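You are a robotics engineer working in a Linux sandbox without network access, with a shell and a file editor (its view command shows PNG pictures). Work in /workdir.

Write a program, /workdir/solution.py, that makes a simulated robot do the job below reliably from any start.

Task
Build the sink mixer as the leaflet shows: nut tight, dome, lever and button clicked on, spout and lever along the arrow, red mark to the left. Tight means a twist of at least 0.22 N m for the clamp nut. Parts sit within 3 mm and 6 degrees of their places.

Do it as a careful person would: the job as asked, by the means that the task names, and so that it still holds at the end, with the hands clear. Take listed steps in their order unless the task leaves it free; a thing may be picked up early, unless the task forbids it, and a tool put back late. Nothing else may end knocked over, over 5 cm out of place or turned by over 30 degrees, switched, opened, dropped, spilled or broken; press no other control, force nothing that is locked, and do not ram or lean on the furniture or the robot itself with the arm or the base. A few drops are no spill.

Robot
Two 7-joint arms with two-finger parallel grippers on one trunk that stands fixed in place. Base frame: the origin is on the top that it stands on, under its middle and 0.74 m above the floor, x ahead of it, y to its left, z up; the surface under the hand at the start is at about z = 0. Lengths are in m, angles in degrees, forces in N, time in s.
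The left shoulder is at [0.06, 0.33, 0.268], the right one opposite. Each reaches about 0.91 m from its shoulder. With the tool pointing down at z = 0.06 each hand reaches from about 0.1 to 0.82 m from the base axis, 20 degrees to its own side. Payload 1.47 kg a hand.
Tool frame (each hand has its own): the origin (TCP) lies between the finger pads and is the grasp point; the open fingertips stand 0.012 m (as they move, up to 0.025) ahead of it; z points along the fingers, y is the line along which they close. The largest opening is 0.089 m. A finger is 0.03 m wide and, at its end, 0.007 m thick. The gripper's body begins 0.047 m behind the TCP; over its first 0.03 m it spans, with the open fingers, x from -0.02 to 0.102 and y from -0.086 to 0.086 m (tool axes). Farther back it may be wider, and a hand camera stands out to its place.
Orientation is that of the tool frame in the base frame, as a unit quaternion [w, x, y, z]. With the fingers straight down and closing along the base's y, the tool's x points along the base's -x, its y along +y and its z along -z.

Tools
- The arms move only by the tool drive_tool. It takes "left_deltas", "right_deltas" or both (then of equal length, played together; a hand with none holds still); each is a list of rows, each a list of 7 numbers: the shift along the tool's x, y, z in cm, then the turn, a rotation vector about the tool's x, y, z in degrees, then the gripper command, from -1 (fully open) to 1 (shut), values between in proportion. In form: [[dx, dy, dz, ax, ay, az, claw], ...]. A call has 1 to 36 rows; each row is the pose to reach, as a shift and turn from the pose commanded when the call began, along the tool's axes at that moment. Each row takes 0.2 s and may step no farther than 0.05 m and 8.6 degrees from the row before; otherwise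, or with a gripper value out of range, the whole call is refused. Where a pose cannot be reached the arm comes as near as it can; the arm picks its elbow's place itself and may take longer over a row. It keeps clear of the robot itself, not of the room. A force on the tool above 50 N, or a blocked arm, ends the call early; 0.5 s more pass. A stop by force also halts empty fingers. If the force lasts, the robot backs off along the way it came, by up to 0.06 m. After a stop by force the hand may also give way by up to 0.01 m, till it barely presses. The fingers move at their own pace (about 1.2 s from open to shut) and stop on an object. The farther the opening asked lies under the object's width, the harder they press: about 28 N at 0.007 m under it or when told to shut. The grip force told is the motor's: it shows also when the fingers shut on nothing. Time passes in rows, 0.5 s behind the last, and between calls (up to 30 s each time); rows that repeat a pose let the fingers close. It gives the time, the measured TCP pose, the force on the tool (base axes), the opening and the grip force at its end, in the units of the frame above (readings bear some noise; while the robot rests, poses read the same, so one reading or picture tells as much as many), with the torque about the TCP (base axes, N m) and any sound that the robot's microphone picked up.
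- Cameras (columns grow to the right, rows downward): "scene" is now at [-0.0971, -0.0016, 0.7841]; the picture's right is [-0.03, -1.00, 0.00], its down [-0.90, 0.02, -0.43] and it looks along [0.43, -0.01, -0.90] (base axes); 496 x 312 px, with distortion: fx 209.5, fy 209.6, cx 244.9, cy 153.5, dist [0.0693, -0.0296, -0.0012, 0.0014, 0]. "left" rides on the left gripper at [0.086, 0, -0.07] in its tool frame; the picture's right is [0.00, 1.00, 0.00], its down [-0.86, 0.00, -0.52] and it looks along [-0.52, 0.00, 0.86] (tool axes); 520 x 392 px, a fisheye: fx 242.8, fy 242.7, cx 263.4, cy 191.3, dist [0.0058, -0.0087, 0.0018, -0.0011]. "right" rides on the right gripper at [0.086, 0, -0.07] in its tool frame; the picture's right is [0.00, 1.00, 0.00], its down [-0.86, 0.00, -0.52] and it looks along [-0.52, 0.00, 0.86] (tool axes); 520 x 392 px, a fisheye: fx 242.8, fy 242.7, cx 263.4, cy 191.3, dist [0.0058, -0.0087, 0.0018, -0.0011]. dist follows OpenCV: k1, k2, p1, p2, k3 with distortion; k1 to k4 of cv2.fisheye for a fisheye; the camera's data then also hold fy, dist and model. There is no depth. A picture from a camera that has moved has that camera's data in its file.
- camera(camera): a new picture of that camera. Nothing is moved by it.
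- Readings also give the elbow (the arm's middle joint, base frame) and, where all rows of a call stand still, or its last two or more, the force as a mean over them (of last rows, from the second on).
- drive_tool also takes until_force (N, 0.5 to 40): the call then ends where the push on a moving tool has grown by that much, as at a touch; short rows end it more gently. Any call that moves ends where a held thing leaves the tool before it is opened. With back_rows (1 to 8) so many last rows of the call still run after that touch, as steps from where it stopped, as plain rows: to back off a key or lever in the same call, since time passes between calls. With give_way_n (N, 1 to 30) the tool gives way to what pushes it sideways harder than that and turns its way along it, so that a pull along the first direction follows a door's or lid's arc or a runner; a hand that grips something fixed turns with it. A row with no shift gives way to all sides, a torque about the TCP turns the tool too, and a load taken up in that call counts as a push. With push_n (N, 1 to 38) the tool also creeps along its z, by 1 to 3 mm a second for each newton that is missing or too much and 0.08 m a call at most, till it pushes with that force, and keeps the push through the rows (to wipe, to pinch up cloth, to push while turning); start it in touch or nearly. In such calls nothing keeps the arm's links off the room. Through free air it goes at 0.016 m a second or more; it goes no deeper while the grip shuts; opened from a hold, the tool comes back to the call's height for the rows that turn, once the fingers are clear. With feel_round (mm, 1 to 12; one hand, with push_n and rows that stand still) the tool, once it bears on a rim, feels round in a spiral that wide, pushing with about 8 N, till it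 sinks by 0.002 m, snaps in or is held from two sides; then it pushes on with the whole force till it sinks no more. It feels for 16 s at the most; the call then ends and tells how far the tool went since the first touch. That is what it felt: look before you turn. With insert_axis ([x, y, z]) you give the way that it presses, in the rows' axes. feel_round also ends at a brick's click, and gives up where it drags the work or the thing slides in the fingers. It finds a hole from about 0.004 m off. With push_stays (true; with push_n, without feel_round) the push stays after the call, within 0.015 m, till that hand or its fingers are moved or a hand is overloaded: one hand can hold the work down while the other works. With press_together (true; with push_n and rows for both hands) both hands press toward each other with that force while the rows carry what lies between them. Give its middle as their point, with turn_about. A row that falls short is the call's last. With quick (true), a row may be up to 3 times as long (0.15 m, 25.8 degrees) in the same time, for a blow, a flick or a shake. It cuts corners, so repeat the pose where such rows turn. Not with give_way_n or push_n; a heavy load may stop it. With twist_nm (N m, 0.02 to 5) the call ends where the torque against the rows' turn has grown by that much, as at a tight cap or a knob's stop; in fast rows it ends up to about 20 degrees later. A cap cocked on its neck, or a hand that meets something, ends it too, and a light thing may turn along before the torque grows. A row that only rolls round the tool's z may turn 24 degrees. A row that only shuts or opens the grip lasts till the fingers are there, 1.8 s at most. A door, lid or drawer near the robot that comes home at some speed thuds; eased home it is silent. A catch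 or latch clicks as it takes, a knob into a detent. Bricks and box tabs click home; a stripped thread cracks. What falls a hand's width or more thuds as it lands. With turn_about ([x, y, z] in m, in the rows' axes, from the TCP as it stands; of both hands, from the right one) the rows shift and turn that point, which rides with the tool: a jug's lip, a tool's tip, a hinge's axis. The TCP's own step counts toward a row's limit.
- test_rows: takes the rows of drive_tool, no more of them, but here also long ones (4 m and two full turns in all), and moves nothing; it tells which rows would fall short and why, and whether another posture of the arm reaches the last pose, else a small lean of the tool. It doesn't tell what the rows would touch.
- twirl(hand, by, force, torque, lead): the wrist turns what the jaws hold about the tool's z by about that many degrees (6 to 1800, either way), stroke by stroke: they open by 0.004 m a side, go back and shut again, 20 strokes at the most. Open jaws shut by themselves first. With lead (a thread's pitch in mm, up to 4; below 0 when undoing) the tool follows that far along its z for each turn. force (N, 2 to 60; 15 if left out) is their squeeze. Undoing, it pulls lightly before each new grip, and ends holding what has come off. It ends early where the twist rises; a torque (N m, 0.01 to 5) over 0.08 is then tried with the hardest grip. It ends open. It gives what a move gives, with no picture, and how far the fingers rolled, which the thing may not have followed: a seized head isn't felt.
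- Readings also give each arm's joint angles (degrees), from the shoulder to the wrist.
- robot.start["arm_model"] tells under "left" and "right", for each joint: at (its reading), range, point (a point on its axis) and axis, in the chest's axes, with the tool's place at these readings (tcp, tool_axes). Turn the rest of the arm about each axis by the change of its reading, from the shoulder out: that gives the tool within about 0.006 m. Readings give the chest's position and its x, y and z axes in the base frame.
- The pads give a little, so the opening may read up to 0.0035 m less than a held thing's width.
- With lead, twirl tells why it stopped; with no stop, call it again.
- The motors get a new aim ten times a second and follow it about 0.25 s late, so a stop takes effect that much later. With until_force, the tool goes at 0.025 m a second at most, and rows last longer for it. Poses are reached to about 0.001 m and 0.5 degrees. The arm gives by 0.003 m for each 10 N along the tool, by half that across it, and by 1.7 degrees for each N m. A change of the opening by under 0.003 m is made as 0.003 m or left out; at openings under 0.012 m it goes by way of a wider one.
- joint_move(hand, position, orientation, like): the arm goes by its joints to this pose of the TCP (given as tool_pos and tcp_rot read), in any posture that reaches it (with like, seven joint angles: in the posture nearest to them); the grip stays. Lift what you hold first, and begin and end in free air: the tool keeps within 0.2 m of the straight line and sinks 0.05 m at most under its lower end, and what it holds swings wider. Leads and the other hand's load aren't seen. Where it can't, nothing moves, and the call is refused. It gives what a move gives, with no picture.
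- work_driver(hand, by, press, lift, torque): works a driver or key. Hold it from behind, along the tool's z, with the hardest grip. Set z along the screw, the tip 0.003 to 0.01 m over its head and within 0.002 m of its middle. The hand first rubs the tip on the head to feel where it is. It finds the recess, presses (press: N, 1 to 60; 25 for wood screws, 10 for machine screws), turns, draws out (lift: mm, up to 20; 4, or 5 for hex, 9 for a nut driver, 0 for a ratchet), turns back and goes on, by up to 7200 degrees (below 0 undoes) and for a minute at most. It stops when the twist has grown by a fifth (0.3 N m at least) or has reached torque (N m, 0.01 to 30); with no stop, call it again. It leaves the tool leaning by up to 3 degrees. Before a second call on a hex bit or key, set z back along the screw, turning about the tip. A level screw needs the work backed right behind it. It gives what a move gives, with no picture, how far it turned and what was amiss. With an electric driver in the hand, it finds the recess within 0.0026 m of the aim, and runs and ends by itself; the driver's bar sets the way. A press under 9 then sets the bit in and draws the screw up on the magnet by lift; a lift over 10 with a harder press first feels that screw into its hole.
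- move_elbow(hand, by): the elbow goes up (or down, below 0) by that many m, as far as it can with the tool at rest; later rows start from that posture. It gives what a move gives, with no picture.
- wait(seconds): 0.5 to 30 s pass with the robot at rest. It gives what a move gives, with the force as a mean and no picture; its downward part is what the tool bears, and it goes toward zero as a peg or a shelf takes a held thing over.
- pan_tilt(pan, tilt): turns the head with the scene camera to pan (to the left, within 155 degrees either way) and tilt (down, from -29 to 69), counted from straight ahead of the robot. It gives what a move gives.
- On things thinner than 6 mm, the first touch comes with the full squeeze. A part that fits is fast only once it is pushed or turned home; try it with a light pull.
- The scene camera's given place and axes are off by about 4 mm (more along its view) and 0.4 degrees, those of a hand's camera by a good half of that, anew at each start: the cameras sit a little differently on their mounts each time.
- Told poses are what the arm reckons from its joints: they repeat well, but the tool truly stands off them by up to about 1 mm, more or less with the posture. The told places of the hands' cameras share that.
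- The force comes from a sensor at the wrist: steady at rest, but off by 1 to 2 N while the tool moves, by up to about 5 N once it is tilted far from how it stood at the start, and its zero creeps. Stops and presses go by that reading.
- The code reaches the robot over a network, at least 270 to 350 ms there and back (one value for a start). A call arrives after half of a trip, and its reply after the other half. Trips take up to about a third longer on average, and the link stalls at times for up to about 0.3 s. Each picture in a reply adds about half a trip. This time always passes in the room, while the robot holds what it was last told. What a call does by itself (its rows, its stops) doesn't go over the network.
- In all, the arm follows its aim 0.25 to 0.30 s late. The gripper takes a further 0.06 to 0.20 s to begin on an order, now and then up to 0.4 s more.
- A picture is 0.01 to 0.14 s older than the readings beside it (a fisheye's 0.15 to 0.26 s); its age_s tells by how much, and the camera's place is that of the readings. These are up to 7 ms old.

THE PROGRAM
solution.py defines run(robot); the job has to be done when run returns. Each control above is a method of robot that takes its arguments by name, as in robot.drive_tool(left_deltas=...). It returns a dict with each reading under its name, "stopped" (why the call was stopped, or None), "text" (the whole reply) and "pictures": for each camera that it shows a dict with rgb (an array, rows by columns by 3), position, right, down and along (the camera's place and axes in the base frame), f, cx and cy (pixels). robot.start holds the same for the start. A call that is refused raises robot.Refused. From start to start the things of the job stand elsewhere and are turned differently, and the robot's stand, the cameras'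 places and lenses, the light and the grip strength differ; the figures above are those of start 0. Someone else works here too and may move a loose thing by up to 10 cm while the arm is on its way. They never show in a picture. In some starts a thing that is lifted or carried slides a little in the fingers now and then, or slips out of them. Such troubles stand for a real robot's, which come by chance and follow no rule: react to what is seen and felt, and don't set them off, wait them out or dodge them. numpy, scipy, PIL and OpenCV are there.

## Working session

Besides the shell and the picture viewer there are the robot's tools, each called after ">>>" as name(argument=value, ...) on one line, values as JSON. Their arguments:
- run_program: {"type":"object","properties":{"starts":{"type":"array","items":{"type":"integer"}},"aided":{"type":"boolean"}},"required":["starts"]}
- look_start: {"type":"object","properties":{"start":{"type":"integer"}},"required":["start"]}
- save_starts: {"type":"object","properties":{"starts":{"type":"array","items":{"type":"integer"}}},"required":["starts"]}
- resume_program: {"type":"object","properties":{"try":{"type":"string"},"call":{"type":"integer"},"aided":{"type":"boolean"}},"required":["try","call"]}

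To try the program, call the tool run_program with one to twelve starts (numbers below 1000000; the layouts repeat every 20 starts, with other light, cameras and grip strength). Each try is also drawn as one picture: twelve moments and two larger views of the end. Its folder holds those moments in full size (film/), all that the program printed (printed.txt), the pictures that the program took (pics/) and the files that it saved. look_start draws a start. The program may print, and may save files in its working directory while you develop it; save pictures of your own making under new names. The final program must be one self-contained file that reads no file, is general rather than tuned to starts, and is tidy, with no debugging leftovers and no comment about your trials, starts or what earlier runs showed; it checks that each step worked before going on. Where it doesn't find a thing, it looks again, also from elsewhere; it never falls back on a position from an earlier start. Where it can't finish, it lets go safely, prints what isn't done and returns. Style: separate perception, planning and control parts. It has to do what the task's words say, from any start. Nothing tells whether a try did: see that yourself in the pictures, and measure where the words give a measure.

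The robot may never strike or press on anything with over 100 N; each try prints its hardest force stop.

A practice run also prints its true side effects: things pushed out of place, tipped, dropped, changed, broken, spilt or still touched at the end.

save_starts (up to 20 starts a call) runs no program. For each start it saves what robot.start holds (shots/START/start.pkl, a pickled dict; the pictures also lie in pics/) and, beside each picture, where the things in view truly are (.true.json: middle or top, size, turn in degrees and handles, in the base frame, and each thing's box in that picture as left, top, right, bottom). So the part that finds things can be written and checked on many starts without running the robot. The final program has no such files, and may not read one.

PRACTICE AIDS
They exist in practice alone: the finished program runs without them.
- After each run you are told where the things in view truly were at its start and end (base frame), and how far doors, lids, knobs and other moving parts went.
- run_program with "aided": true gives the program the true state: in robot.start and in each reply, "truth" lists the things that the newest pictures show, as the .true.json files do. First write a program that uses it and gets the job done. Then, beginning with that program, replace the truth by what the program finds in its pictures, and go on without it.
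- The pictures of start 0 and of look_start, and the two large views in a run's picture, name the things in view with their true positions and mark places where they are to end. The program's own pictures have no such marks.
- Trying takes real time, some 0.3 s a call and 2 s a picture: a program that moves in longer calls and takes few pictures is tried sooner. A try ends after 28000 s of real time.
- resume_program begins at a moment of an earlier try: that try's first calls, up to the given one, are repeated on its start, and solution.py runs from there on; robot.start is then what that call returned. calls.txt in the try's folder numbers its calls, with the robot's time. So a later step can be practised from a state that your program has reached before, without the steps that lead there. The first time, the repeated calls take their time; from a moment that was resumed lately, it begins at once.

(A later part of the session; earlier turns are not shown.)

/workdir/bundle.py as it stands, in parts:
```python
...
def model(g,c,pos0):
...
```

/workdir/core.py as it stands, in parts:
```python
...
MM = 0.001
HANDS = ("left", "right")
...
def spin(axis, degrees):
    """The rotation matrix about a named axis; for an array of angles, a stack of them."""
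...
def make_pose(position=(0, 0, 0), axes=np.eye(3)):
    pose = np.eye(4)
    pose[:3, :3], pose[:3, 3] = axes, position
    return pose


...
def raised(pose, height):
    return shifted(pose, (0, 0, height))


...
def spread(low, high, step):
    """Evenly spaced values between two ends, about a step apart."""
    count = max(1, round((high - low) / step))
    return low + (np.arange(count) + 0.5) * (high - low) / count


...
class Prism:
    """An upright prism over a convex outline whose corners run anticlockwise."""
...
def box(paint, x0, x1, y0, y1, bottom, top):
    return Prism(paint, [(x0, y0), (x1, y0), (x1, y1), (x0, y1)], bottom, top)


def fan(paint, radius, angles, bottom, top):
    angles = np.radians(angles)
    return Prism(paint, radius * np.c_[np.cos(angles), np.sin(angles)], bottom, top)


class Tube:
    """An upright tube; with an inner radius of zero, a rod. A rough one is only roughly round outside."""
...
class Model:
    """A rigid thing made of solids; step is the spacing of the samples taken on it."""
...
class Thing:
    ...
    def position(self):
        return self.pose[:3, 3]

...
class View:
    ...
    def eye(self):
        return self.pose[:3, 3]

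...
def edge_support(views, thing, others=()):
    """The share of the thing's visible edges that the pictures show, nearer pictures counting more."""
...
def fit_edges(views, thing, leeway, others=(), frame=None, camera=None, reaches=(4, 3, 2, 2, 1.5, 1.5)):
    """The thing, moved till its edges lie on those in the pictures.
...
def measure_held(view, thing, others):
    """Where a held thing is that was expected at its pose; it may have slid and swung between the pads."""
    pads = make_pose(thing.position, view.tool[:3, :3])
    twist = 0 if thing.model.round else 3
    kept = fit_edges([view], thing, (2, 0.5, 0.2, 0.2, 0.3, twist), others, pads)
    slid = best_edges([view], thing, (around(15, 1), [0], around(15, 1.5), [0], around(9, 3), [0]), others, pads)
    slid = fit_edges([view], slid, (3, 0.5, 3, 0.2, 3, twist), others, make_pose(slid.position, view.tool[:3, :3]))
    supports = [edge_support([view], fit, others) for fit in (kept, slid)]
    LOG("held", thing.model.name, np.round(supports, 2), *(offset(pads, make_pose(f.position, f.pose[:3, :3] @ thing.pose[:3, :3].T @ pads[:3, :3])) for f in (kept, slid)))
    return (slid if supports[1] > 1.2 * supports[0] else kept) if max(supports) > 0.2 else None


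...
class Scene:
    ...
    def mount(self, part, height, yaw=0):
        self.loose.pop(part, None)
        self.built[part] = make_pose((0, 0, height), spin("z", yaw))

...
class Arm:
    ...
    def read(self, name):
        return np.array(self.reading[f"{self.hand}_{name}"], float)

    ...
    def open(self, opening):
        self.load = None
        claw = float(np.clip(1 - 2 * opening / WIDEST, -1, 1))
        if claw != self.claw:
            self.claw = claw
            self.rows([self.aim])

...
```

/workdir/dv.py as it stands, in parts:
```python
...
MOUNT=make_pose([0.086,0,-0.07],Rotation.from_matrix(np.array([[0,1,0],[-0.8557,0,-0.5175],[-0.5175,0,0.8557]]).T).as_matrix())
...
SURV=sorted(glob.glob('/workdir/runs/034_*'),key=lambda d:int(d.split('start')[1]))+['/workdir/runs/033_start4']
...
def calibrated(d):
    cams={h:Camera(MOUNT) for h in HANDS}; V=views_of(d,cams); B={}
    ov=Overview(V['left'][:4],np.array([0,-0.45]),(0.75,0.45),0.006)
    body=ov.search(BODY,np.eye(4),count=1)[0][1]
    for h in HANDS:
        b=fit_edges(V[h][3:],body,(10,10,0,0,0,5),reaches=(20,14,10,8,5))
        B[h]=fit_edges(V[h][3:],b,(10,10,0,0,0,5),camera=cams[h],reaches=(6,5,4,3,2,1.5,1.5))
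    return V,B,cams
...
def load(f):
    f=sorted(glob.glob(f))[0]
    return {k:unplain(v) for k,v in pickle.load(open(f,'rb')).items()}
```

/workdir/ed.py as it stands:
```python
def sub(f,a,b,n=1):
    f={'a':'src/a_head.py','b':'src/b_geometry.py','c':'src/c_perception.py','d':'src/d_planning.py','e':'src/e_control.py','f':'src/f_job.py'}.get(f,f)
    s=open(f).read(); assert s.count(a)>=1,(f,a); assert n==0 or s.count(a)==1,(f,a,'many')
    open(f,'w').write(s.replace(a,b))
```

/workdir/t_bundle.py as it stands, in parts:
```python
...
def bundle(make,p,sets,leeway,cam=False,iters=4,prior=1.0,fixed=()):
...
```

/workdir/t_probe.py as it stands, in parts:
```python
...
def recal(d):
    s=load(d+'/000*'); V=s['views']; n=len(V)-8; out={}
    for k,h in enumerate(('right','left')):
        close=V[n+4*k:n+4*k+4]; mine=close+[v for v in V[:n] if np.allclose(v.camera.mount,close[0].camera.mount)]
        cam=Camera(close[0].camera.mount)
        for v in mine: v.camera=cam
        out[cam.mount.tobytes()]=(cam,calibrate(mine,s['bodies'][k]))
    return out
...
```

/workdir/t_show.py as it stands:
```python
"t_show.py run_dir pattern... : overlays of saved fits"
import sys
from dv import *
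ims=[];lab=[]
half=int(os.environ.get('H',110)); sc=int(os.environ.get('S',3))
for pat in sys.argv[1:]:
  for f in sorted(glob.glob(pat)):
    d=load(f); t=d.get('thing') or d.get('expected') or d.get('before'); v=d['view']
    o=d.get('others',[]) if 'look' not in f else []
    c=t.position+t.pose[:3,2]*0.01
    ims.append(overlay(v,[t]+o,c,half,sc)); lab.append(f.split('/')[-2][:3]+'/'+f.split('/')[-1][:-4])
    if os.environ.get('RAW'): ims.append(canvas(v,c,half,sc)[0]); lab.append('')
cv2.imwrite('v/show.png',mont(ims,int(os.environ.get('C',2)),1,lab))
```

```bash
cd /workdir && cat t_bundle.py; cat t_dims.py | head -40; grep -c PROBE runs/04*/log.txt runs/03[6-9]*/log.txt
```

```text
"joint Gauss-Newton on model dimensions, with per-dataset pose (+camera) marginalised"
from dv import *
def residuals(sets,model,reach=1.5):
    pass
def bundle(make,p,sets,leeway,cam=False,iters=4,prior=1.0,fixed=()):
    "sets: list of [views, pose, others]; edge samples keep their order when dims change a little"
    keys=[k for k in p if k not in fixed]; p=dict(p); p0=dict(p)
    for it in range(iters):
        m=make(**p); H=np.eye(len(keys))/prior**2; g=np.array([p[k]-p0[k] for k in keys])/prior**2; tot=[]
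        for S in sets:
            views,pose,others=S; c=views[0].camera
            t=fit_edges(views,Thing(m,pose),leeway,others,camera=c if cam else None,reaches=(2.5,1.5,1.5)); S[1]=t.pose
            J=[];R=[];W=[]
            lw=np.r_[leeway,(3,3,4,.3,.3,.3) if cam else (0,)*6]; free=np.flatnonzero(lw)
            for v in views:
                eye=apply(invert(t.pose),v.eye); e=v.edges(t,others)
                if not len(e): continue
                f,a,w=v.nearest_edges(t.pose,e,1.5)
                res=lambda P,pose=t.pose:((v.project(apply(pose,P))-f)*a).sum(1)
                r=res(e[:,:3]); cols=[]
                for k in keys:
                    m2=make(**{**p,k:p[k]+0.02}); e2=np.concatenate([s.edges(eye,m.step) for s in m2.solids])
                    e1=np.concatenate([s.edges(eye,m.step) for s in m.solids])
                    i1=cdist(e,e1).argmin(1)
                    if len(e1)==len(e2): cols.append((res(e2[i1,:3])-r)/0.02)
                    else: cols.append(0*r)
                for i in free:
                    d=0.01*np.eye(12)[i]
                    if i<6: cols.append((res(e[:,:3],t.pose@nudge(d[:6]))-r)/0.01)
                    else:
                        e0=c.error.copy(); c.error=e0+d[6:]; cols.append((res(e[:,:3])-r)/0.01); c.error=e0
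                J.append(np.array(cols).T);R.append(r);W.append(w/(1+(r/0.5)**2))
            if not J: continue
            J=np.concatenate(J);R=np.concatenate(R);W=np.concatenate(W); n=len(keys)
            A=J.T*W@J; b=J.T*W@R; A[n:,n:]+=np.diag(lw[free]**-2.0)
            K=A[:n,n:]@np.linalg.inv(A[n:,n:]); H+=A[:n,:n]-K@A[n:,:n]; g+=b[:n]-K@b[n:]
            tot.append(np.sqrt((W*R*R).sum()/W.sum()))
        step=-np.linalg.solve(H,g)
        for k,s in zip(keys,step): p[k]=float(np.round(p[k]+np.clip(s,-1,1),3))
        print(round(np.mean(tot),3),{k:round(p[k],2) for k in p},flush=True)
    print('sd',dict(zip(keys,np.sqrt(np.diag(np.linalg.inv(H))).round(2).tolist())))
    return p
def body(x0,x1,y,z0,a0,a1,a2,aw,ah,Rc,zc,ri,R,top,o1,o2,o3,o4):
    return Model("body", [box("plate", x0, x1, -y, y, z0, 30), box("cream", a0, a1, -aw, aw, 30, 30.2), Prism("cream", [(a1, -ah), (a2, 0), (a1, ah)], 30, 30.2),
    Tube("chrome", 0, Rc, 30, zc), Tube("brass", ri, R, zc, top), Tube("black", 20, R+.1, o1, o2), Tube("black", 20, R+.1, o3, o4)], step=4.07 * MM)
if __name__=='__main__':
    sets=[]
    for d in SURV[:12]:
        V,B,cams=calibrated(d)
        for h in HANDS: sets.append([V[h],B[h].pose,[]])
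    p=dict(x0=-69.2,x1=99.55,y=99.55,z0=0,a0=38.1,a1=71.8,a2=95,aw=4.9,ah=14.2,Rc=23.5,zc=85.5,ri=18,R=20.7,top=145.6,o1=95,o2=97.6,o3=123.3,o4=125.9)
    bundle(body,p,sets,(10,10,0,0,0,5),cam=True,iters=6,fixed=('z0',))
    E=np.array([MOUNT[:3,:3]@s[0][0].camera.error[:3] for s in sets]); print(E.mean(0),E.std(0))
"coordinate search on model dimensions, maximising edge contrast over many views"
from dv import *
def score(items,model):
    s=0
    for vs,t,others in items:
        th=Thing(model,t.pose)
        for v in vs:
            e=v.edges(th,others)
            if len(e): s+=np.sqrt(v.contrast(*v.trace(th.pose,e))).sum()/len(e)
    return s
def tune(make,p,items,leeway,rounds=3,free=None):
    p=dict(p)
    for r in range(rounds):
        m=make(**p)
        items=[(vs,fit_edges(vs,Thing(m,t.pose),leeway,o,reaches=(3,2,1.5,1.5)),o) for vs,t,o in items]
        for k in free or p:
            ds=np.array([-2,-1.4,-0.9,-0.5,-0.2,0,0.2,0.5,0.9,1.4,2]) if r<2 else np.linspace(-0.5,0.5,11)
            sc=[score(items,make(**{**p,k:p[k]+d})) for d in ds]; p[k]=round(p[k]+ds[np.argmax(sc)],2)
        print(p,flush=True)
    return p,items
if __name__=='__main__':
    V,B,cams=calibrated(SURV[0]); T=[t for t in map(true_thing,truth_of(SURV[0])) if t]
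    def it(name,m,h,n): return [([View(loadpic(f'runs/004_start0/{name}{k}.pkl'),cams[h],0.0887) for k in range(n)],[t for t in T if t.model is m][0],[])]
    tune(lambda R,z0,z1,r,z2,a,z3,l,w,lz:Model('c',[Tube('blue',0,R,z0,z1),Tube('white',0,r,z1,z2),box('brass',-a,a,-a,a,z2,z3),box('red',17,l,-w,w,lz,z1)],1*MM),dict(R=17.5,z0=0,z1=33,r=12.1,z2=54,a=5,z3=66,l=20.3,w=2.7,lz=25),it('cart',CARTRIDGE,'right',4),(3,3,0.3,0,0,3))
    tune(lambda R,z0,z1,z2,r,z3:Model('c',[Tube('b',20.8,R,z0,z1),Tube('b',r,R,z1,z2),Tube('b',r,20,z2,z3,rough=True)],1*MM),dict(R=25,z0=0,z1=10,z2=12,r=12.75,z3=22),it('nut',NUT,'right',3),(3,3,0.3,0,0,0))
    tune(lambda R,z1,r,z2,z3:Model('c',[Tube('b',22,R,0,z1),Tube('b',r,19,z2,z3,rough=True)],1*MM),dict(R=25,z1=11,z2=12,r=12.8,z3=16.5),it('dome',DOME,'right',3),(3,3,0.3,0,0,0))
    tune(lambda R,z1,r,z2,w,z3,L:Model('c',[Tube('b',0,R,0,z1),Tube('b',r,R,z1,z2),box('b',20,L,-w,w,z3-8,z3)],1*MM),dict(R=22,z1=20,r=8.6,z2=27,w=8,z3=26,L=105),it('lever',LEVER,'right',3),(3,3,0.3,0,0,3))
    tune(lambda R,z1:Model('c',[Tube('b',0,R,0,z1),box('r',-7,7,-0.01,0.01,z1,z1+.2)],0.6*MM),dict(R=8,z1=16),it('button',BUTTON,'right',3),(3,3,0.3,0,0,3))
runs/040_start0/log.txt:4
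runs/040_start8/log.txt:5
runs/041_start0/log.txt:0
runs/042_start0/log.txt:0
runs/043_start13/log.txt:7
runs/043_start5/log.txt:0
runs/044_start13/log.txt:0
runs/036_start0/log.txt:0
runs/037_start0/log.txt:0
runs/038_start0/log.txt:0
runs/039_start0/log.txt:0
```

```bash
cd /workdir && python3 - <<'E'
from ed import sub
sub('c','''    """How hue and lightness change along the picture's rows and down its columns."""
    red, green, blue = np.moveaxis(np.log(cv2.GaussianBlur(colour, (0, 0), 0.6) + 0.25), -1, 0)
    channels = np.stack([1.5 * (blue - red), 1.5 * (red - green), green], -1)
    return [cv2.Sobel(channels, cv2.CV_32F, *order, scale=1 / 8) for order in ((1, 0), (0, 1))]
''','''    """How hue and lightness change along the picture's rows and down its columns, against the light there."""
    red, green, blue = np.moveaxis(cv2.GaussianBlur(colour, (0, 0), 0.6), -1, 0)
    channels = np.stack([1.5 * (blue - red), 1.5 * (red - green), green], -1)
    window = cv2.getStructuringElement(cv2.MORPH_ELLIPSE, (7, 7))
    light = (cv2.dilate(green, window) + cv2.erode(green, window))[..., None] / 2 + 0.25
    return [cv2.Sobel(channels, cv2.CV_32F, *order, scale=1 / 8) / light for order in ((1, 0), (0, 1))]
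''')
E
python3 build.py; cat > t_b2.py <<'E'
from t_bundle import *
def body(x0,x1,y,z0,zp,a0,a1,a2,aw,ah,Rc,zc,ri,R,top):
    return Model("body", [box("plate", x0, x1, -y, y, z0, zp), box("cream", a0, a1, -aw, aw, zp, zp+.2), Prism("cream", [(a1, -ah), (a2, 0), (a1, ah)], zp, zp+.2),
    Tube("chrome", 0, Rc, zp, zc), Tube("brass", 0, R, zc, 116),Tube("brass", ri, R, 116, top)], step=4.07 * MM)
sets=[]
for d in SURV[:12]:
    V,B,cams=calibrated(d)
    for h in HANDS: sets.append([V[h],B[h].pose,[]])
p=dict(x0=-69.5,x1=99.6,y=99.5,z0=0,zp=30,a0=37.2,a1=71,a2=95.8,aw=5.2,ah=15,Rc=23.8,zc=84.5,ri=17.8,R=20.4,top=146)
bundle(body,p,sets,(10,10,0,0,0,5),cam=True,iters=5,fixed=('z0','zp'))
E=np.array([MOUNT[:3,:3]@s[0][0].camera.error[:3] for s in sets]); print(E.mean(0),E.std(0))
E
time python3 t_b2.py
```

```text
0.325 {'x0': -69.49, 'x1': 99.6, 'y': 99.51, 'z0': 0, 'zp': 30, 'a0': 37.31, 'a1': 71.05, 'a2': 95.54, 'aw': 5.08, 'ah': 14.81, 'Rc': 23.88, 'zc': 83.94, 'ri': 17.8, 'R': 20.4, 'top': 146.0}
0.321 {'x0': -69.48, 'x1': 99.6, 'y': 99.52, 'z0': 0, 'zp': 30, 'a0': 37.42, 'a1': 71.08, 'a2': 95.39, 'aw': 5.2, 'ah': 14.71, 'Rc': 23.94, 'zc': 83.59, 'ri': 17.8, 'R': 20.4, 'top': 146.0}
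0.319 {'x0': -69.47, 'x1': 99.6, 'y': 99.52, 'z0': 0, 'zp': 30, 'a0': 37.42, 'a1': 71.1, 'a2': 95.3, 'aw': 5.07, 'ah': 14.65, 'Rc': 23.97, 'zc': 83.41, 'ri': 17.8, 'R': 20.4, 'top': 146.0}
0.318 {'x0': -69.47, 'x1': 99.6, 'y': 99.52, 'z0': 0, 'zp': 30, 'a0': 37.47, 'a1': 71.11, 'a2': 95.25, 'aw': 5.2, 'ah': 14.62, 'Rc': 23.99, 'zc': 83.31, 'ri': 17.8, 'R': 20.4, 'top': 146.01}
0.318 {'x0': -69.47, 'x1': 99.59, 'y': 99.52, 'z0': 0, 'zp': 30, 'a0': 37.44, 'a1': 71.12, 'a2': 95.22, 'aw': 5.07, 'ah': 14.6, 'Rc': 24.0, 'zc': 83.26, 'ri': 17.8, 'R': 20.4, 'top': 146.01}
sd {'x0': 0.02, 'x1': 0.03, 'y': 0.02, 'a0': 0.08, 'a1': 0.08, 'a2': 0.16, 'aw': 0.04, 'ah': 0.11, 'Rc': 0.02, 'zc': 0.07, 'ri': 1.0, 'R': 1.0, 'top': 0.05}
[ 0.26 -0.02 -0.93] [1.38 1.64 1.91]
real	2m2.880s
user	2m10.316s
sys	0m4.267s
```

```bash
cd /workdir && python3 - <<'E'
from ed import sub
sub('b','''    box("cream", 37.2, 71, -5.2, 5.2, 30, 30.2),
    Prism("cream", [(71, -15), (95.8, 0), (71, 15)], 30, 30.2),
    Tube("chrome", 0, 23.8, 30, 84.5),
    Tube("brass", 0, 20.4, 84.5, 116),''','''    box("cream", 37.4, 71, -5.1, 5.1, 30, 30.2),
    Prism("cream", [(71, -14.6), (95.2, 0), (71, 14.6)], 30, 30.2),
    Tube("chrome", 0, 24, 30, 83.4),
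    Tube("brass", 0, 20.4, 83.4, 116),''')
E
python3 build.py; python3 t_probe.py 'runs/040*' 'runs/043_start13'
```

```text
040 0  slip_ring [-0.86 -0.08] -0.04 [-0.98 -0.07] -0.19 [-1.01 -0.07] -0.23
040 0  eld_spout [-0.45 -0.09] 0.04 [-0.57 -0.1 ] -0.15 [-0.48 -0.1 ] -0.12
040 0  slip_ring [-0.76 -0.21] -0.03 [-0.85 -0.21] -0.13 [-0.77 -0.21] -0.06
040 0  cartridge [-0.91 -0.61] -0.03 [-1.32 -0.61] -0.85 [-0.71 -0.55] 1.68
040 8  slip_ring [-0.57 -0.18] -0.01 [-0.58 -0.18] -0.02 [-0.48 -0.19] 0.09
040 8  eld_spout [-0.03 -0.05] -0.29 [-0.12 -0.09] -0.6 [-0.07 -0.1 ] -0.63
040 8  slip_ring [0.07 0.07] -0.14 [-0.47  0.14] -0.79 [-0.82  0.13] -1.18
040 8  cartridge [-1.16  0.23] -0.03 [-1.28  0.23] -0.29 [-1.21  0.28] 0.68
040 8  eld_lever [-0.76  0.46] 0.1 [-0.47  0.48] 0.47 [-0.43  0.48] 0.52
043 13  slip_ring [-0.91 -0.07] 0.04 [-0.81 -0.07] 0.17 [-0.82 -0.07] 0.16
043 13  eld_spout [-0.77 -0.24] -0.01 [-0.78 -0.24] -0.06 [-0.79 -0.24] -0.06
043 13  slip_ring [-1.03 -0.27] 0.06 [-0.82 -0.26] 0.34 [-0.84 -0.27] 0.33
043 13  cartridge [-0.84  0.28] -0.01 [-0.89  0.3 ] -0.12 [-0.9  0.3] 0.68
043 13  eld_lever [-0.53 -0.06] -0.03 [-0.72 -0.1 ] -0.22 [-0.74 -0.1 ] -0.24
043 13  ld_button [ 2.06 -0.03] -0.08 [ 2.19 -0.03] 0.01 [ 2.23 -0.01] 0.18
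043 13  ld_button [0.25 0.75] -0.01 [0.19 0.74] -0.05 [0.08 0.74] -0.28
```

```bash
cd /workdir && H=70 S=5 C=2 RAW=1 python3 t_show.py 'runs/043_start13/00[9]*' 'runs/040_start8/012*' ; ls runs/043_start13 | head -30 | tr '\n' ' '
```

```text
000_study.pkl 001_look_base_ring.pkl 002_look_base_ring.pkl 003_look_base_ring.pkl 004_look_base_ring.pkl 005_held_base_ring.pkl 006_held_base_ring.pkl 007_check_base_ring.pkl 008_look_slip_ring.pkl 009_look_slip_ring.pkl 010_held_slip_ring.pkl 011_held_slip_ring.pkl 012_check_slip_ring.pkl 013_look_spout.pkl 014_look_spout.pkl 015_held_spout.pkl 016_held_spout.pkl 017_check_spout.pkl 018_look_slip_ring.pkl 019_look_slip_ring.pkl 020_held_slip_ring.pkl 021_held_slip_ring.pkl 022_check_slip_ring.pkl 023_look_cartridge.pkl 024_look_cartridge.pkl 025_held_cartridge.pkl 026_held_cartridge.pkl 027_check_cartridge.pkl 028_look_nut.pkl 029_look_nut.pkl 
```

View /workdir/v/show.png

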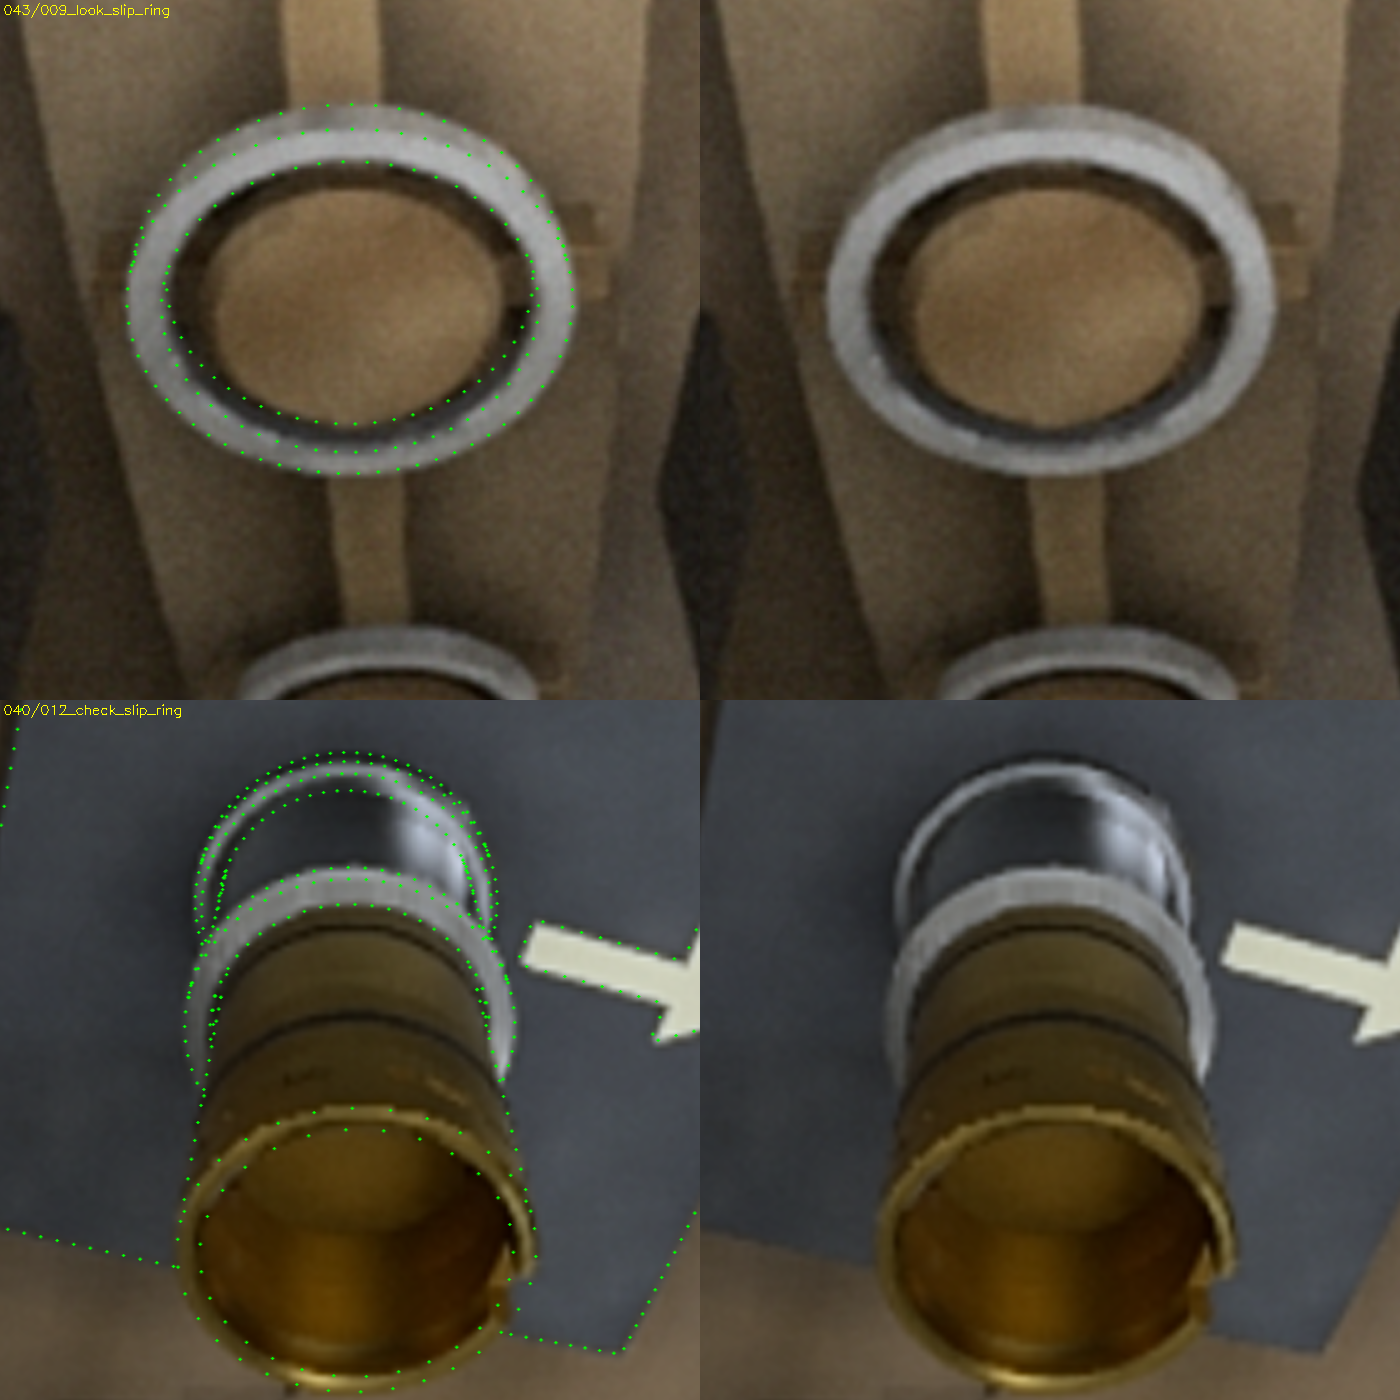

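```bash
cd /workdir && cat > t_b2.py <<'E'
from t_bundle import *
import core
def circle(radius, height, step):
    angle = spread(0, 2 * np.pi, 2*np.pi/36)
    cos, sin, zero = np.cos(angle), np.sin(angle), 0 * angle
    return np.c_[radius * cos, radius * sin, zero + height, -sin, cos, zero]
core.circle=circle
def body(x0,x1,y,z0,zp,a0,a1,a2,aw,ah,Rc,zc,ri,R,top):
    return Model("body", [box("plate", x0, x1, -y, y, z0, zp), box("cream", a0, a1, -aw, aw, zp, zp+.2), Prism("cream", [(a1, -ah), (a2, 0), (a1, ah)], zp, zp+.2),
    Tube("chrome", 0, Rc, zp, zc), Tube("brass", 0, R, zc, 116),Tube("brass", ri, R, 116, top)], step=4.07 * MM)
sets=[]
for d in SURV[:12]:
    V,B,cams=calibrated(d)
    for h in HANDS: sets.append([V[h],B[h].pose,[]])
p=dict(x0=-69.5,x1=99.6,y=99.5,z0=0,zp=30,a0=37.4,a1=71,a2=95.2,aw=5.1,ah=14.6,Rc=24,zc=83.4,ri=18.5,R=20.4,top=145.5)
bundle(body,p,sets,(10,10,0,0,0,5),cam=True,iters=7,fixed=('z0','zp'))
E=np.array([MOUNT[:3,:3]@s[0][0].camera.error[:3] for s in sets]); print(E.mean(0),E.std(0))
E=np.array([s[0][0].camera.error for s in sets]); print(E.mean(0),E.std(0))
E
time python3 t_b2.py
```

```text
0.326 {'x0': -69.47, 'x1': 99.61, 'y': 99.51, 'z0': 0, 'zp': 30, 'a0': 37.42, 'a1': 71.06, 'a2': 95.22, 'aw': 5.02, 'ah': 14.58, 'Rc': 24.01, 'zc': 83.27, 'ri': 18.31, 'R': 20.37, 'top': 145.6}
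0.324 {'x0': -69.46, 'x1': 99.61, 'y': 99.52, 'z0': 0, 'zp': 30, 'a0': 37.48, 'a1': 71.1, 'a2': 95.22, 'aw': 4.99, 'ah': 14.57, 'Rc': 24.02, 'zc': 83.22, 'ri': 18.16, 'R': 20.35, 'top': 145.72}
0.322 {'x0': -69.46, 'x1': 99.6, 'y': 99.52, 'z0': 0, 'zp': 30, 'a0': 37.51, 'a1': 71.12, 'a2': 95.21, 'aw': 4.97, 'ah': 14.57, 'Rc': 24.02, 'zc': 83.19, 'ri': 18.04, 'R': 20.34, 'top': 145.83}
0.32 {'x0': -69.46, 'x1': 99.59, 'y': 99.51, 'z0': 0, 'zp': 30, 'a0': 37.53, 'a1': 71.13, 'a2': 95.19, 'aw': 4.96, 'ah': 14.57, 'Rc': 24.02, 'zc': 83.17, 'ri': 17.96, 'R': 20.33, 'top': 145.92}
0.319 {'x0': -69.46, 'x1': 99.58, 'y': 99.51, 'z0': 0, 'zp': 30, 'a0': 37.53, 'a1': 71.13, 'a2': 95.19, 'aw': 4.96, 'ah': 14.57, 'Rc': 24.02, 'zc': 83.16, 'ri': 17.91, 'R': 20.33, 'top': 145.97}
0.318 {'x0': -69.46, 'x1': 99.58, 'y': 99.51, 'z0': 0, 'zp': 30, 'a0': 37.52, 'a1': 71.14, 'a2': 95.18, 'aw': 4.95, 'ah': 14.57, 'Rc': 24.02, 'zc': 83.15, 'ri': 17.87, 'R': 20.33, 'top': 146.01}
0.318 {'x0': -69.46, 'x1': 99.58, 'y': 99.51, 'z0': 0, 'zp': 30, 'a0': 37.52, 'a1': 71.14, 'a2': 95.17, 'aw': 4.95, 'ah': 14.58, 'Rc': 24.01, 'zc': 83.15, 'ri': 17.85, 'R': 20.33, 'top': 146.03}
sd {'x0': 0.02, 'x1': 0.03, 'y': 0.02, 'a0': 0.1, 'a1': 0.08, 'a2': 0.16, 'aw': 0.04, 'ah': 0.11, 'Rc': 0.02, 'zc': 0.07, 'ri': 0.02, 'R': 0.01, 'top': 0.04}
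[ 0.22 -0.04 -0.89] [1.38 1.63 1.9 ]
[-0.04  0.27 -0.87 -0.04  0.02  0.  ] [1.63 1.07 2.09 0.15 0.14 0.13]
real	2m59.316s
user	3m11.504s
sys	0m4.166s
```

```bash
cd /workdir && cat > t_b2.py <<'E'
from t_bundle import *
import core
def circle(radius, height, step):
    angle = spread(0, 2 * np.pi, 2*np.pi/36)
    cos, sin, zero = np.cos(angle), np.sin(angle), 0 * angle
    return np.c_[radius * cos, radius * sin, zero + height, -sin, cos, zero]
core.circle=circle
def body(x0,x1,y,z0,zp,za,a0,a1,a2,aw,ah,Rc,zc,ri,R,top):
    return Model("body", [box("plate", x0, x1, -y, y, z0, zp), box("cream", a0, a1, -aw, aw, za-.2, za), Prism("cream", [(a1, -ah), (a2, 0), (a1, ah)], za-.2, za),
    Tube("chrome", 0, Rc, zp, zc), Tube("brass", 0, R, zc, 116),Tube("brass", ri, R, 116, top)], step=4.07 * MM)
sets=[]
for d in SURV[:12]:
    V,B,cams=calibrated(d)
    for h in HANDS: sets.append([V[h],B[h].pose,[]])
p=dict(x0=-69.5,x1=99.6,y=99.5,z0=0,zp=29.2,za=29.6,a0=37.5,a1=71.1,a2=95.2,aw=5,ah=14.6,Rc=24,zc=82.4,ri=17.85,R=20.35,top=145.2)
bundle(body,p,sets,(10,10,0,0,0,5),cam=True,iters=6,fixed=('zp',))
E=np.array([MOUNT[:3,:3]@s[0][0].camera.error[:3] for s in sets]); print(E.mean(0),E.std(0))
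E
time python3 t_b2.py; python3 - <<'E'
import json,glob
for f in sorted(glob.glob('/workdir/shots/*/pics/*scene*.true.json'))[:1]:
    print(open(f).read()[:600])
E
```

```text
0.316 {'x0': -69.52, 'x1': 99.65, 'y': 99.57, 'z0': 0.56, 'zp': 29.2, 'za': 30.1, 'a0': 37.49, 'a1': 71.04, 'a2': 95.08, 'aw': 4.98, 'ah': 14.59, 'Rc': 23.99, 'zc': 82.55, 'ri': 17.84, 'R': 20.34, 'top': 145.42}
0.313 {'x0': -69.53, 'x1': 99.68, 'y': 99.61, 'z0': 0.81, 'zp': 29.2, 'za': 30.32, 'a0': 37.49, 'a1': 71.0, 'a2': 95.02, 'aw': 4.97, 'ah': 14.58, 'Rc': 23.99, 'zc': 82.61, 'ri': 17.82, 'R': 20.34, 'top': 145.52}
0.313 {'x0': -69.53, 'x1': 99.69, 'y': 99.62, 'z0': 0.93, 'zp': 29.2, 'za': 30.41, 'a0': 37.49, 'a1': 70.98, 'a2': 95.0, 'aw': 4.97, 'ah': 14.58, 'Rc': 23.98, 'zc': 82.63, 'ri': 17.82, 'R': 20.33, 'top': 145.57}
0.312 {'x0': -69.53, 'x1': 99.7, 'y': 99.63, 'z0': 0.99, 'zp': 29.2, 'za': 30.46, 'a0': 37.49, 'a1': 70.97, 'a2': 94.99, 'aw': 4.97, 'ah': 14.58, 'Rc': 23.98, 'zc': 82.64, 'ri': 17.82, 'R': 20.33, 'top': 145.6}
0.312 {'x0': -69.53, 'x1': 99.7, 'y': 99.64, 'z0': 1.01, 'zp': 29.2, 'za': 30.48, 'a0': 37.49, 'a1': 70.98, 'a2': 94.98, 'aw': 4.97, 'ah': 14.58, 'Rc': 23.98, 'zc': 82.65, 'ri': 17.81, 'R': 20.33, 'top': 145.61}
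0.312 {'x0': -69.53, 'x1': 99.7, 'y': 99.64, 'z0': 1.02, 'zp': 29.2, 'za': 30.49, 'a0': 37.49, 'a1': 70.98, 'a2': 94.99, 'aw': 4.97, 'ah': 14.58, 'Rc': 23.98, 'zc': 82.65, 'ri': 17.81, 'R': 20.33, 'top': 145.62}
sd {'x0': 0.02, 'x1': 0.03, 'y': 0.02, 'z0': 0.11, 'za': 0.07, 'a0': 0.1, 'a1': 0.08, 'a2': 0.16, 'aw': 0.03, 'ah': 0.11, 'Rc': 0.02, 'zc': 0.08, 'ri': 0.02, 'R': 0.01, 'top': 0.05}
[ 0.21 -0.03 -0.49] [1.38 1.63 1.9 ]
{"time_s": 0.0, "things": [{"name": "base ring", "centre": [0.189, 0.269, 0.005], "size": [0.058, 0.058, 0.01], "yaw": 114.0, "tilt": 0, "foot_top_z": [0.0, 0.01], "box": [167, 169, 182, 183]}, {"name": "slip ring", "centre": [0.324, 0.41, 0.021], "size": [0.05, 0.05, 0.005], "yaw": -75.0, "tilt": 0, "foot_top_z": [0.018, 0.023], "box": [136, 139, 149, 150]}, {"name": "swivel spout", "centre": [0.495, 0.35, 0.021], "size": [0.05, 0.197, 0.042], "yaw": -177.0, "tilt": 0, "foot_top_z": [0.0, 0.042], "box": [139, 102, 187, 117]}, {"name": "slip ring", "centre": [0.347, 0.323, 0.021], "size": [0.0
real	2m58.871s
user	3m9.152s
sys	0m3.645s
```

```bash
cd /workdir && python3 - <<'E'
from ed import sub
sub('b','''    box("plate", -69.5, 99.6, -99.5, 99.5, 0, 30),
    box("cream", 37.4, 71, -5.1, 5.1, 30, 30.2),
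    Prism("cream", [(71, -14.6), (95.2, 0), (71, 14.6)], 30, 30.2),
    Tube("chrome", 0, 24, 30, 83.4),
    Tube("brass", 0, 20.4, 83.4, 116),
    Tube("brass", 17.8, 20.4, 116, 146)], step=4 * MM)''','''    box("plate", -69.5, 99.7, -99.6, 99.6, 0.9, 29.1),
    box("cream", 37.5, 71, -5, 5, 29.6, 30.4),
    Prism("cream", [(71, -14.6), (95, 0), (71, 14.6)], 29.6, 30.4),
    Tube("chrome", 0, 24, 30, 82.6),
    Tube("brass", 0, 20.35, 82.6, 116),
    Tube("brass", 17.8, 20.35, 116, 145.5)], step=4 * MM)''')
E
python3 build.py; python3 t_probe.py 'runs/040*' 'runs/043_start13'
cat > t_b3.py <<'E'
"part dimensions from the saved look/held/check views"
import sys,core
from t_bundle import *
from t_probe import recal
def circle(radius, height, step):
    angle = spread(0, 2 * np.pi, 2*np.pi/48)
    cos, sin, zero = np.cos(angle), np.sin(angle), 0 * angle
    return np.c_[radius * cos, radius * sin, zero + height, -sin, cos, zero]
core.circle=circle
RUNS=sorted(sum((glob.glob(a) for a in os.environ.get('R','runs/040* runs/043*').split()),[]))
CAL={d:recal(d) for d in RUNS}
def sets(name,kinds=('look','held')):
    out=[]
    for d in RUNS:
        for k in kinds:
            for f in sorted(glob.glob(f'{d}/*{k}_{name}.pkl')):
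                D=load(f); v=D['view']; v.camera=CAL[d][v.camera.mount.tobytes()][0]; t=D['thing']
                if t is None: continue
                if k=='held': t=D['expected']
                if k=='look' and t.position[2]>0.05: continue
                t=fit_edges([v],t,(2,2,0,0,0,0 if t.model.round else 3),D['others'] if k=='held' else [])
                if edge_support([v],t)>0.3: out.append([[v],t.pose,D['others'] if k=='held' else []])
    print(name,len(out)); return out
T=Tube
J={'slip_ring':(lambda r,R,z0,z1:Model('m',[T('w',r,R,z0,z1)]),dict(r=21.3,R=25.2,z0=0,z1=5),0),
'base_ring':(lambda r,R,z0,z1,R2,z2:Model('m',[T('w',r,R,z0,z1),T('w',r,R2,z1,z2)]),dict(r=24.3,R=29,z0=0,z1=7,R2=27.5,z2=10),0),
'spout':(lambda r,R,z0,z1,w,a0,a1,L:Model('m',[T('c',r,R,z0,z1),box('c',22,L,-w,w,a0,a1),T('c',0,9.5,0,22,x=158)],3.03*MM),dict(r=21.3,R=25.2,z0=0,z1=42,w=12,a0=22,a1=38,L=172),3),
'cartridge':(lambda R,z0,z1,r,z2,a,z3,l,w,lz:Model('c',[T('blue',0,R,z0,z1),T('white',0,r,z1,z2),box('brass',-a,a,-a,a,z2,z3),box('red',17,l,-w,w,lz,z1)],1.53*MM),dict(R=17.4,z0=0,z1=33,r=12.2,z2=54,a=5,z3=66,l=20.3,w=2.7,lz=25),3),
'nut':(lambda R,z0,z1,r,z2,z3:Model('c',[T('b',20.8,R,z0,z1),T('b',r,21,z2,z3,rough=True)]),dict(R=25.1,z0=0,z1=12,r=12.5,z2=12,z3=22),0),
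'dome':(lambda R,z0,z1,r,z2,z3:Model('c',[T('b',22,R,z0,z1),T('b',r,21,z2,z3,rough=True)]),dict(R=24.7,z0=0,z1=13,r=12.8,z2=12,z3=17),0),
'lever':(lambda R,z0,z1,r,z2,w,z3,z4,L:Model('c',[T('b',0,R,z0,z1),T('b',r,R,z1,z2),box('b',20,L,-w,w,z3,z4)]),dict(R=22.1,z0=0,z1=20.5,r=8.6,z2=26.3,w=8.1,z3=18,z4=26,L=104),3),
'button':(lambda R,z0,z1:Model('c',[T('b',0,R,z0,z1),box('r',-7,7,-0.01,0.01,z1,z1+.1)],0.83*MM),dict(R=8,z0=0,z1=16),3)}
for n in sys.argv[1:] or J:
    mk,p,tw=J[n]; bundle(mk,p,sets(n),(2,2,0.3,0.1,0.1,tw),iters=5,prior=0.5)
E
python3 t_b3.py | awk '/^[a-z]/{if(p)print p; print; p=""; next}{p=$0}'
```

```text
040 0  slip_ring [-0.54 -0.2 ] -0.11 [-0.99 -0.12] -0.7 [-1.09 -0.13] -0.83
040 0  eld_spout [-0.5  -0.04] 0.06 [-0.67 -0.09] -0.67 [-0.61 -0.09] -0.69
040 0  slip_ring [-0.41 -0.28] -0.11 [-0.84 -0.26] -0.68 [-0.8  -0.26] -0.63
040 0  cartridge [-0.64 -0.62] -0.02 [-0.8  -0.63] -0.44 [-0.61 -0.57] 1.19
040 8  slip_ring [-0.24 -0.19] -0.1 [-0.55 -0.18] -0.47 [-0.5  -0.19] -0.44
040 8  eld_spout [-0.02  0.1 ] -0.29 [-0.14 -0.08] -1.12 [-0.1  -0.09] -1.14
040 8  slip_ring [0.44 0.01] -0.19 [-0.43  0.12] -1.23 [-0.83  0.1 ] -1.71
040 8  cartridge [-0.79  0.16] -0.05 [-1.17  0.22] -0.61 [-1.21  0.25] 0.1
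040 8  eld_lever [-0.39  0.48] -0.02 [-0.44  0.48] -0.09 [-0.42  0.48] -0.09
043 13  slip_ring [-0.6  -0.09] -0.06 [-0.81 -0.09] -0.34 [-0.9  -0.08] -0.44
043 13  eld_spout [-0.76 -0.19] -0.07 [-0.82 -0.24] -0.55 [-0.83 -0.23] -0.61
043 13  slip_ring [-0.7  -0.24] -0.04 [-0.77 -0.26] -0.14 [-0.9  -0.25] -0.28
043 13  cartridge [-0.51  0.29] -0.03 [-0.76  0.29] -0.51 [-0.84  0.28] 0.2
043 13  eld_lever [-0.14 -0.03] -0.1 [-0.61 -0.05] -0.68 [-0.74 -0.09] -0.83
043 13  ld_button [2.5  0.06] -0.2 [2.38 0.06] -0.29 [2.38 0.08] -0.16
043 13  ld_button [0.72 0.75] -0.01 [0.57 0.73] -0.2 [0.23 0.7 ] -0.71
slip_ring 20
0.306 {'r': 21.19, 'R': 25.13, 'z0': 0.26, 'z1': 5.02}
sd {'r': 0.06, 'R': 0.06, 'z0': 0.26, 'z1': 0.25}
base_ring 18
0.303 {'r': 24.36, 'R': 29.07, 'z0': -0.07, 'z1': 7.55, 'R2': 27.15, 'z2': 9.94}
sd {'r': 0.05, 'R': 0.06, 'z0': 0.2, 'z1': 0.19, 'R2': 0.06, 'z2': 0.17}
spout 11
0.344 {'r': 21.12, 'R': 25.16, 'z0': 0.57, 'z1': 41.96, 'w': 11.67, 'a0': 22.0, 'a1': 37.73, 'L': 171.88}
sd {'r': 0.06, 'R': 0.07, 'z0': 0.32, 'z1': 0.21, 'w': 0.06, 'a0': 0.5, 'a1': 0.3, 'L': 0.41}
cartridge 11
0.303 {'R': 17.25, 'z0': 0.96, 'z1': 32.37, 'r': 11.93, 'z2': 54.05, 'a': 4.73, 'z3': 66.22, 'l': 20.2, 'w': 2.73, 'lz': 24.48}
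sd {'R': 0.05, 'z0': 0.3, 'z1': 0.23, 'r': 0.04, 'z2': 0.19, 'a': 0.03, 'z3': 0.17, 'l': 0.16, 'w': 0.06, 'lz': 0.35}
nut 12
0.278 {'R': 24.91, 'z0': 0.34, 'z1': 12.23, 'r': 12.47, 'z2': 11.09, 'z3': 22.21}
sd {'R': 0.07, 'z0': 0.22, 'z1': 0.19, 'r': 0.04, 'z2': 0.28, 'z3': 0.16}
dome 9
0.352 {'R': 24.69, 'z0': 0.64, 'z1': 12.72, 'r': 12.67, 'z2': 11.39, 'z3': 17.17}
sd {'R': 0.08, 'z0': 0.22, 'z1': 0.23, 'r': 0.05, 'z2': 0.2, 'z3': 0.17}
lever 9
0.296 {'R': 22.07, 'z0': 0.13, 'z1': 20.5, 'r': 9.12, 'z2': 26.3, 'w': 8.11, 'z3': 18.12, 'z4': 25.67, 'L': 104.0}
sd {'R': 0.07, 'z0': 0.33, 'z1': 0.5, 'r': 0.06, 'z2': 0.24, 'w': 0.06, 'z3': 0.46, 'z4': 0.3, 'L': 0.41}
button 8
0.341 {'R': 7.76, 'z0': 0.16, 'z1': 15.86}
sd {'R': 0.05, 'z0': 0.35, 'z1': 0.29}
```

```bash
cd /workdir && python3 - <<'E'
from ed import sub
sub('b','''    box("plate", -69.5, 99.7, -99.6, 99.6, 0.9, 29.1),
    box("cream", 37.5, 71, -5, 5, 29.6, 30.4),
    Prism("cream", [(71, -14.6), (95, 0), (71, 14.6)], 29.6, 30.4),
    Tube("chrome", 0, 24, 30, 82.6),
    Tube("brass", 0, 20.35, 82.6, 116),
    Tube("brass", 17.8, 20.35, 116, 145.5)], step=4 * MM)''','''    box("plate", -69.5, 99.7, -99.6, 99.6, 0.5, 28.7),
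    box("cream", 37.5, 71, -5, 5, 29.5, 30),
    Prism("cream", [(71, -14.6), (95, 0), (71, 14.6)], 29.5, 30),
    Tube("chrome", 0, 24, 29.5, 82.2),
    Tube("brass", 0, 20.35, 82.2, 116),
    Tube("brass", 17.8, 20.35, 116, 145)], step=4 * MM)''')
sub('t_b3.py','(2,2,0.3,0.1,0.1,tw),iters=5,prior=0.5','(2,2,0.2,0.1,0.1,tw),iters=6,prior=0.4')
E
python3 build.py; python3 t_b3.py | awk '/^[a-z]/{if(p)print p; if($1!="sd")print; p=""; next}{p=$0}'
```

```text
slip_ring 20
0.307 {'r': 21.14, 'R': 25.07, 'z0': 0.2, 'z1': 4.95}
base_ring 18
0.306 {'r': 24.3, 'R': 29.02, 'z0': -0.04, 'z1': 7.5, 'R2': 27.08, 'z2': 9.85}
spout 11
0.352 {'r': 21.16, 'R': 25.06, 'z0': 0.23, 'z1': 42.12, 'w': 11.65, 'a0': 22.0, 'a1': 37.65, 'L': 171.78}
cartridge 11
0.305 {'R': 17.18, 'z0': 0.91, 'z1': 32.33, 'r': 11.9, 'z2': 53.93, 'a': 4.71, 'z3': 66.08, 'l': 20.24, 'w': 2.72, 'lz': 24.65}
nut 12
0.274 {'R': 24.84, 'z0': 0.27, 'z1': 12.11, 'r': 12.44, 'z2': 11.51, 'z3': 22.07}
dome 8
0.356 {'R': 24.59, 'z0': 0.63, 'z1': 12.68, 'r': 12.62, 'z2': 11.39, 'z3': 17.12}
lever 9
0.299 {'R': 22.01, 'z0': 0.13, 'z1': 20.5, 'r': 9.11, 'z2': 26.22, 'w': 8.07, 'z3': 18.07, 'z4': 25.71, 'L': 103.95}
button 8
0.344 {'R': 7.7, 'z0': 0.17, 'z1': 15.81}
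```

```bash
cd /workdir && python3 - <<'E'
from ed import sub
sub('b','[Tube("chrome", 24.3, 29, 0, 7), Tube("chrome", 24.3, 27.5, 7, 10)]','[Tube("chrome", 24.3, 29, 0, 7.5), Tube("chrome", 24.3, 27.1, 7.5, 9.9)]')
sub('b','Tube("white", 21.3, 25.2, 0, 5)','Tube("white", 21.1, 25.05, 0, 5)')
sub('b','''    Tube("chrome", 21.3, 25.2, 0, 42),
    box("chrome", 22, 172, -12, 12, 22, 38),''','''    Tube("chrome", 21.15, 25.05, 0, 42),
    box("chrome", 22, 172, -11.7, 11.7, 22, 37.7),''')
sub('b','''    Tube("blue", 0, 17.4, 0, 33),
    Tube("white", 0, 12.2, 33, 54),
    box("brass", -5, 5, -5, 5, 54, 66),
    box("red", 17, 20.3, -2.7, 2.7, 25, 33)]''','''    Tube("blue", 0, 17.2, 0.8, 32.4),
    Tube("white", 0, 11.9, 32.4, 54),
    box("brass", -4.7, 4.7, -4.7, 4.7, 54, 66),
    box("red", 17, 20.2, -2.7, 2.7, 24.7, 32.4)]''')
sub('b','''    Tube("brass", 20.8, 25.1, 0, 12),
    Tube("brass", 12.5, 21, 12, 22, rough=True)]''','''    Tube("brass", 20.8, 24.85, 0.2, 12),
    Tube("brass", 12.45, 21, 11.7, 22, rough=True)]''')
sub('b','''    Tube("chrome", 22, 24.7, 0, 13),
    Tube("chrome", 12.8, 21, 12, 17, rough=True)]''','''    Tube("chrome", 22, 24.6, 0.6, 12.7),
    Tube("chrome", 12.6, 21, 11.4, 17, rough=True)]''')
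sub('b','''    Tube("chrome", 0, 22.1, 0, 20.5),
    Tube("chrome", 8.6, 22.1, 20.5, 26.3),
    box("chrome", 20, 104, -8.1, 8.1, 18, 26)]''','''    Tube("chrome", 0, 22, 0, 20.5),
    Tube("chrome", 9.1, 22, 20.5, 26.2),
    box("chrome", 20, 104, -8.1, 8.1, 18, 25.7)]''')
sub('b','''    Tube("black", 0, 8, 0, 16),
    fan("red", 7.4, np.linspace(180, 360, 7), 16, 16.2),
    fan("blue", 7.4, np.linspace(0, 180, 7), 16, 16.2)]''','''    Tube("black", 0, 7.7, 0, 15.7),
    fan("red", 7.7, np.linspace(180, 360, 11), 15.7, 15.9),
    fan("blue", 7.7, np.linspace(0, 180, 11), 15.7, 15.9)]''')
sub('c','''    ways = [spin("y", pitch) @ spin("x", roll) for roll, pitch in ((0, 0), *(part.falls if fallen else ()))]
    return [make_pose((0, 0, level - (part.model.points @ axes[2]).min()), axes) for level in levels for axes in ways]
''','''    falls = [spin("y", pitch) @ spin("x", roll) for roll, pitch in part.falls if fallen]
    ways = [np.eye(4)] + [make_pose((0, 0, -(part.model.points @ axes[2]).min()), axes) for axes in falls]
    return [raised(way, level) for level in levels for way in ways]
''')
E
python3 build.py; python3 t_probe.py 'runs/040*' 'runs/043_start13'; grep -H "^held" runs/03[5-9]*/log.txt runs/04[0-2]*/log.txt | python3 -c "
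import sys,re
for l in sys.stdin:
    n=[float(x) for x in re.findall(r'-?\d+\.\d*',l.split(':',1)[1])]
    if len(n)>=14 and n[1]>1.3*n[0]: print(l.strip()[5:170])
"
```

```text
040 0  slip_ring [-0.08 -0.17] -0.09 [-0.44 -0.12] -0.54 [-0.63 -0.1 ] -0.77
040 0  eld_spout [-0.09 -0.12] -0.17 [-0.39 -0.12] -0.89 [-0.35 -0.12] -0.92
040 0  slip_ring [ 0.   -0.23] -0.08 [-0.36 -0.23] -0.57 [-0.6  -0.22] -0.87
040 0  cartridge [-0.01 -0.55] 0.05 [ 0.15 -0.53] 0.31 [ 0.18 -0.54] 0.59
040 8  slip_ring [ 0.23 -0.19] -0.09 [-0.03 -0.2 ] -0.41 [-0.17 -0.21] -0.57
040 8  eld_spout [0.06 0.  ] -0.25 [-0.05 -0.1 ] -1.11 [-0.04 -0.1 ] -1.14
040 8  slip_ring [ 0.91 -0.05] -0.15 [0.12 0.07] -1.06 [-0.47  0.1 ] -1.72
040 8  cartridge [-0.22  0.29] -0.03 [-0.31  0.28] -0.18 [-0.38  0.29] -0.43
040 8  eld_lever [-0.02  0.5 ] -0.0 [-0.03  0.49] -0.01 [-0.1   0.49] -0.01
043 13  slip_ring [-0.12 -0.07] -0.04 [-0.24 -0.07] -0.21 [-0.42 -0.08] -0.39
043 13  eld_spout [-0.53 -0.17] -0.03 [-0.57 -0.18] -0.3 [-0.66 -0.21] -0.57
043 13  slip_ring [-0.21 -0.22] -0.01 [-0.24 -0.22] -0.03 [-0.52 -0.21] -0.36
043 13  cartridge [-0.01  0.3 ] -0.01 [-0.05  0.3 ] -0.07 [-0.09  0.29] -0.3
043 13  eld_lever [ 0.33 -0.06] -0.15 [-0.23 -0.09] -0.74 [-0.29 -0.09] -0.83
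043 13  ld_button [2.77 0.33] -0.24 [2.93 0.31] -0.15 [3.22 0.28] 0.03
043 13  ld_button [0.62 0.76] -0.03 [-0.05  0.77] -0.68 [0.07 0.76] -1.01
040_start0/log.txt:held spout [0.34 0.5 ] [ 0.36  0.14 -0.1   0.02  0.07  0.65] [ 0.79  0.33 -1.    0.06  2.76  0.31]
```

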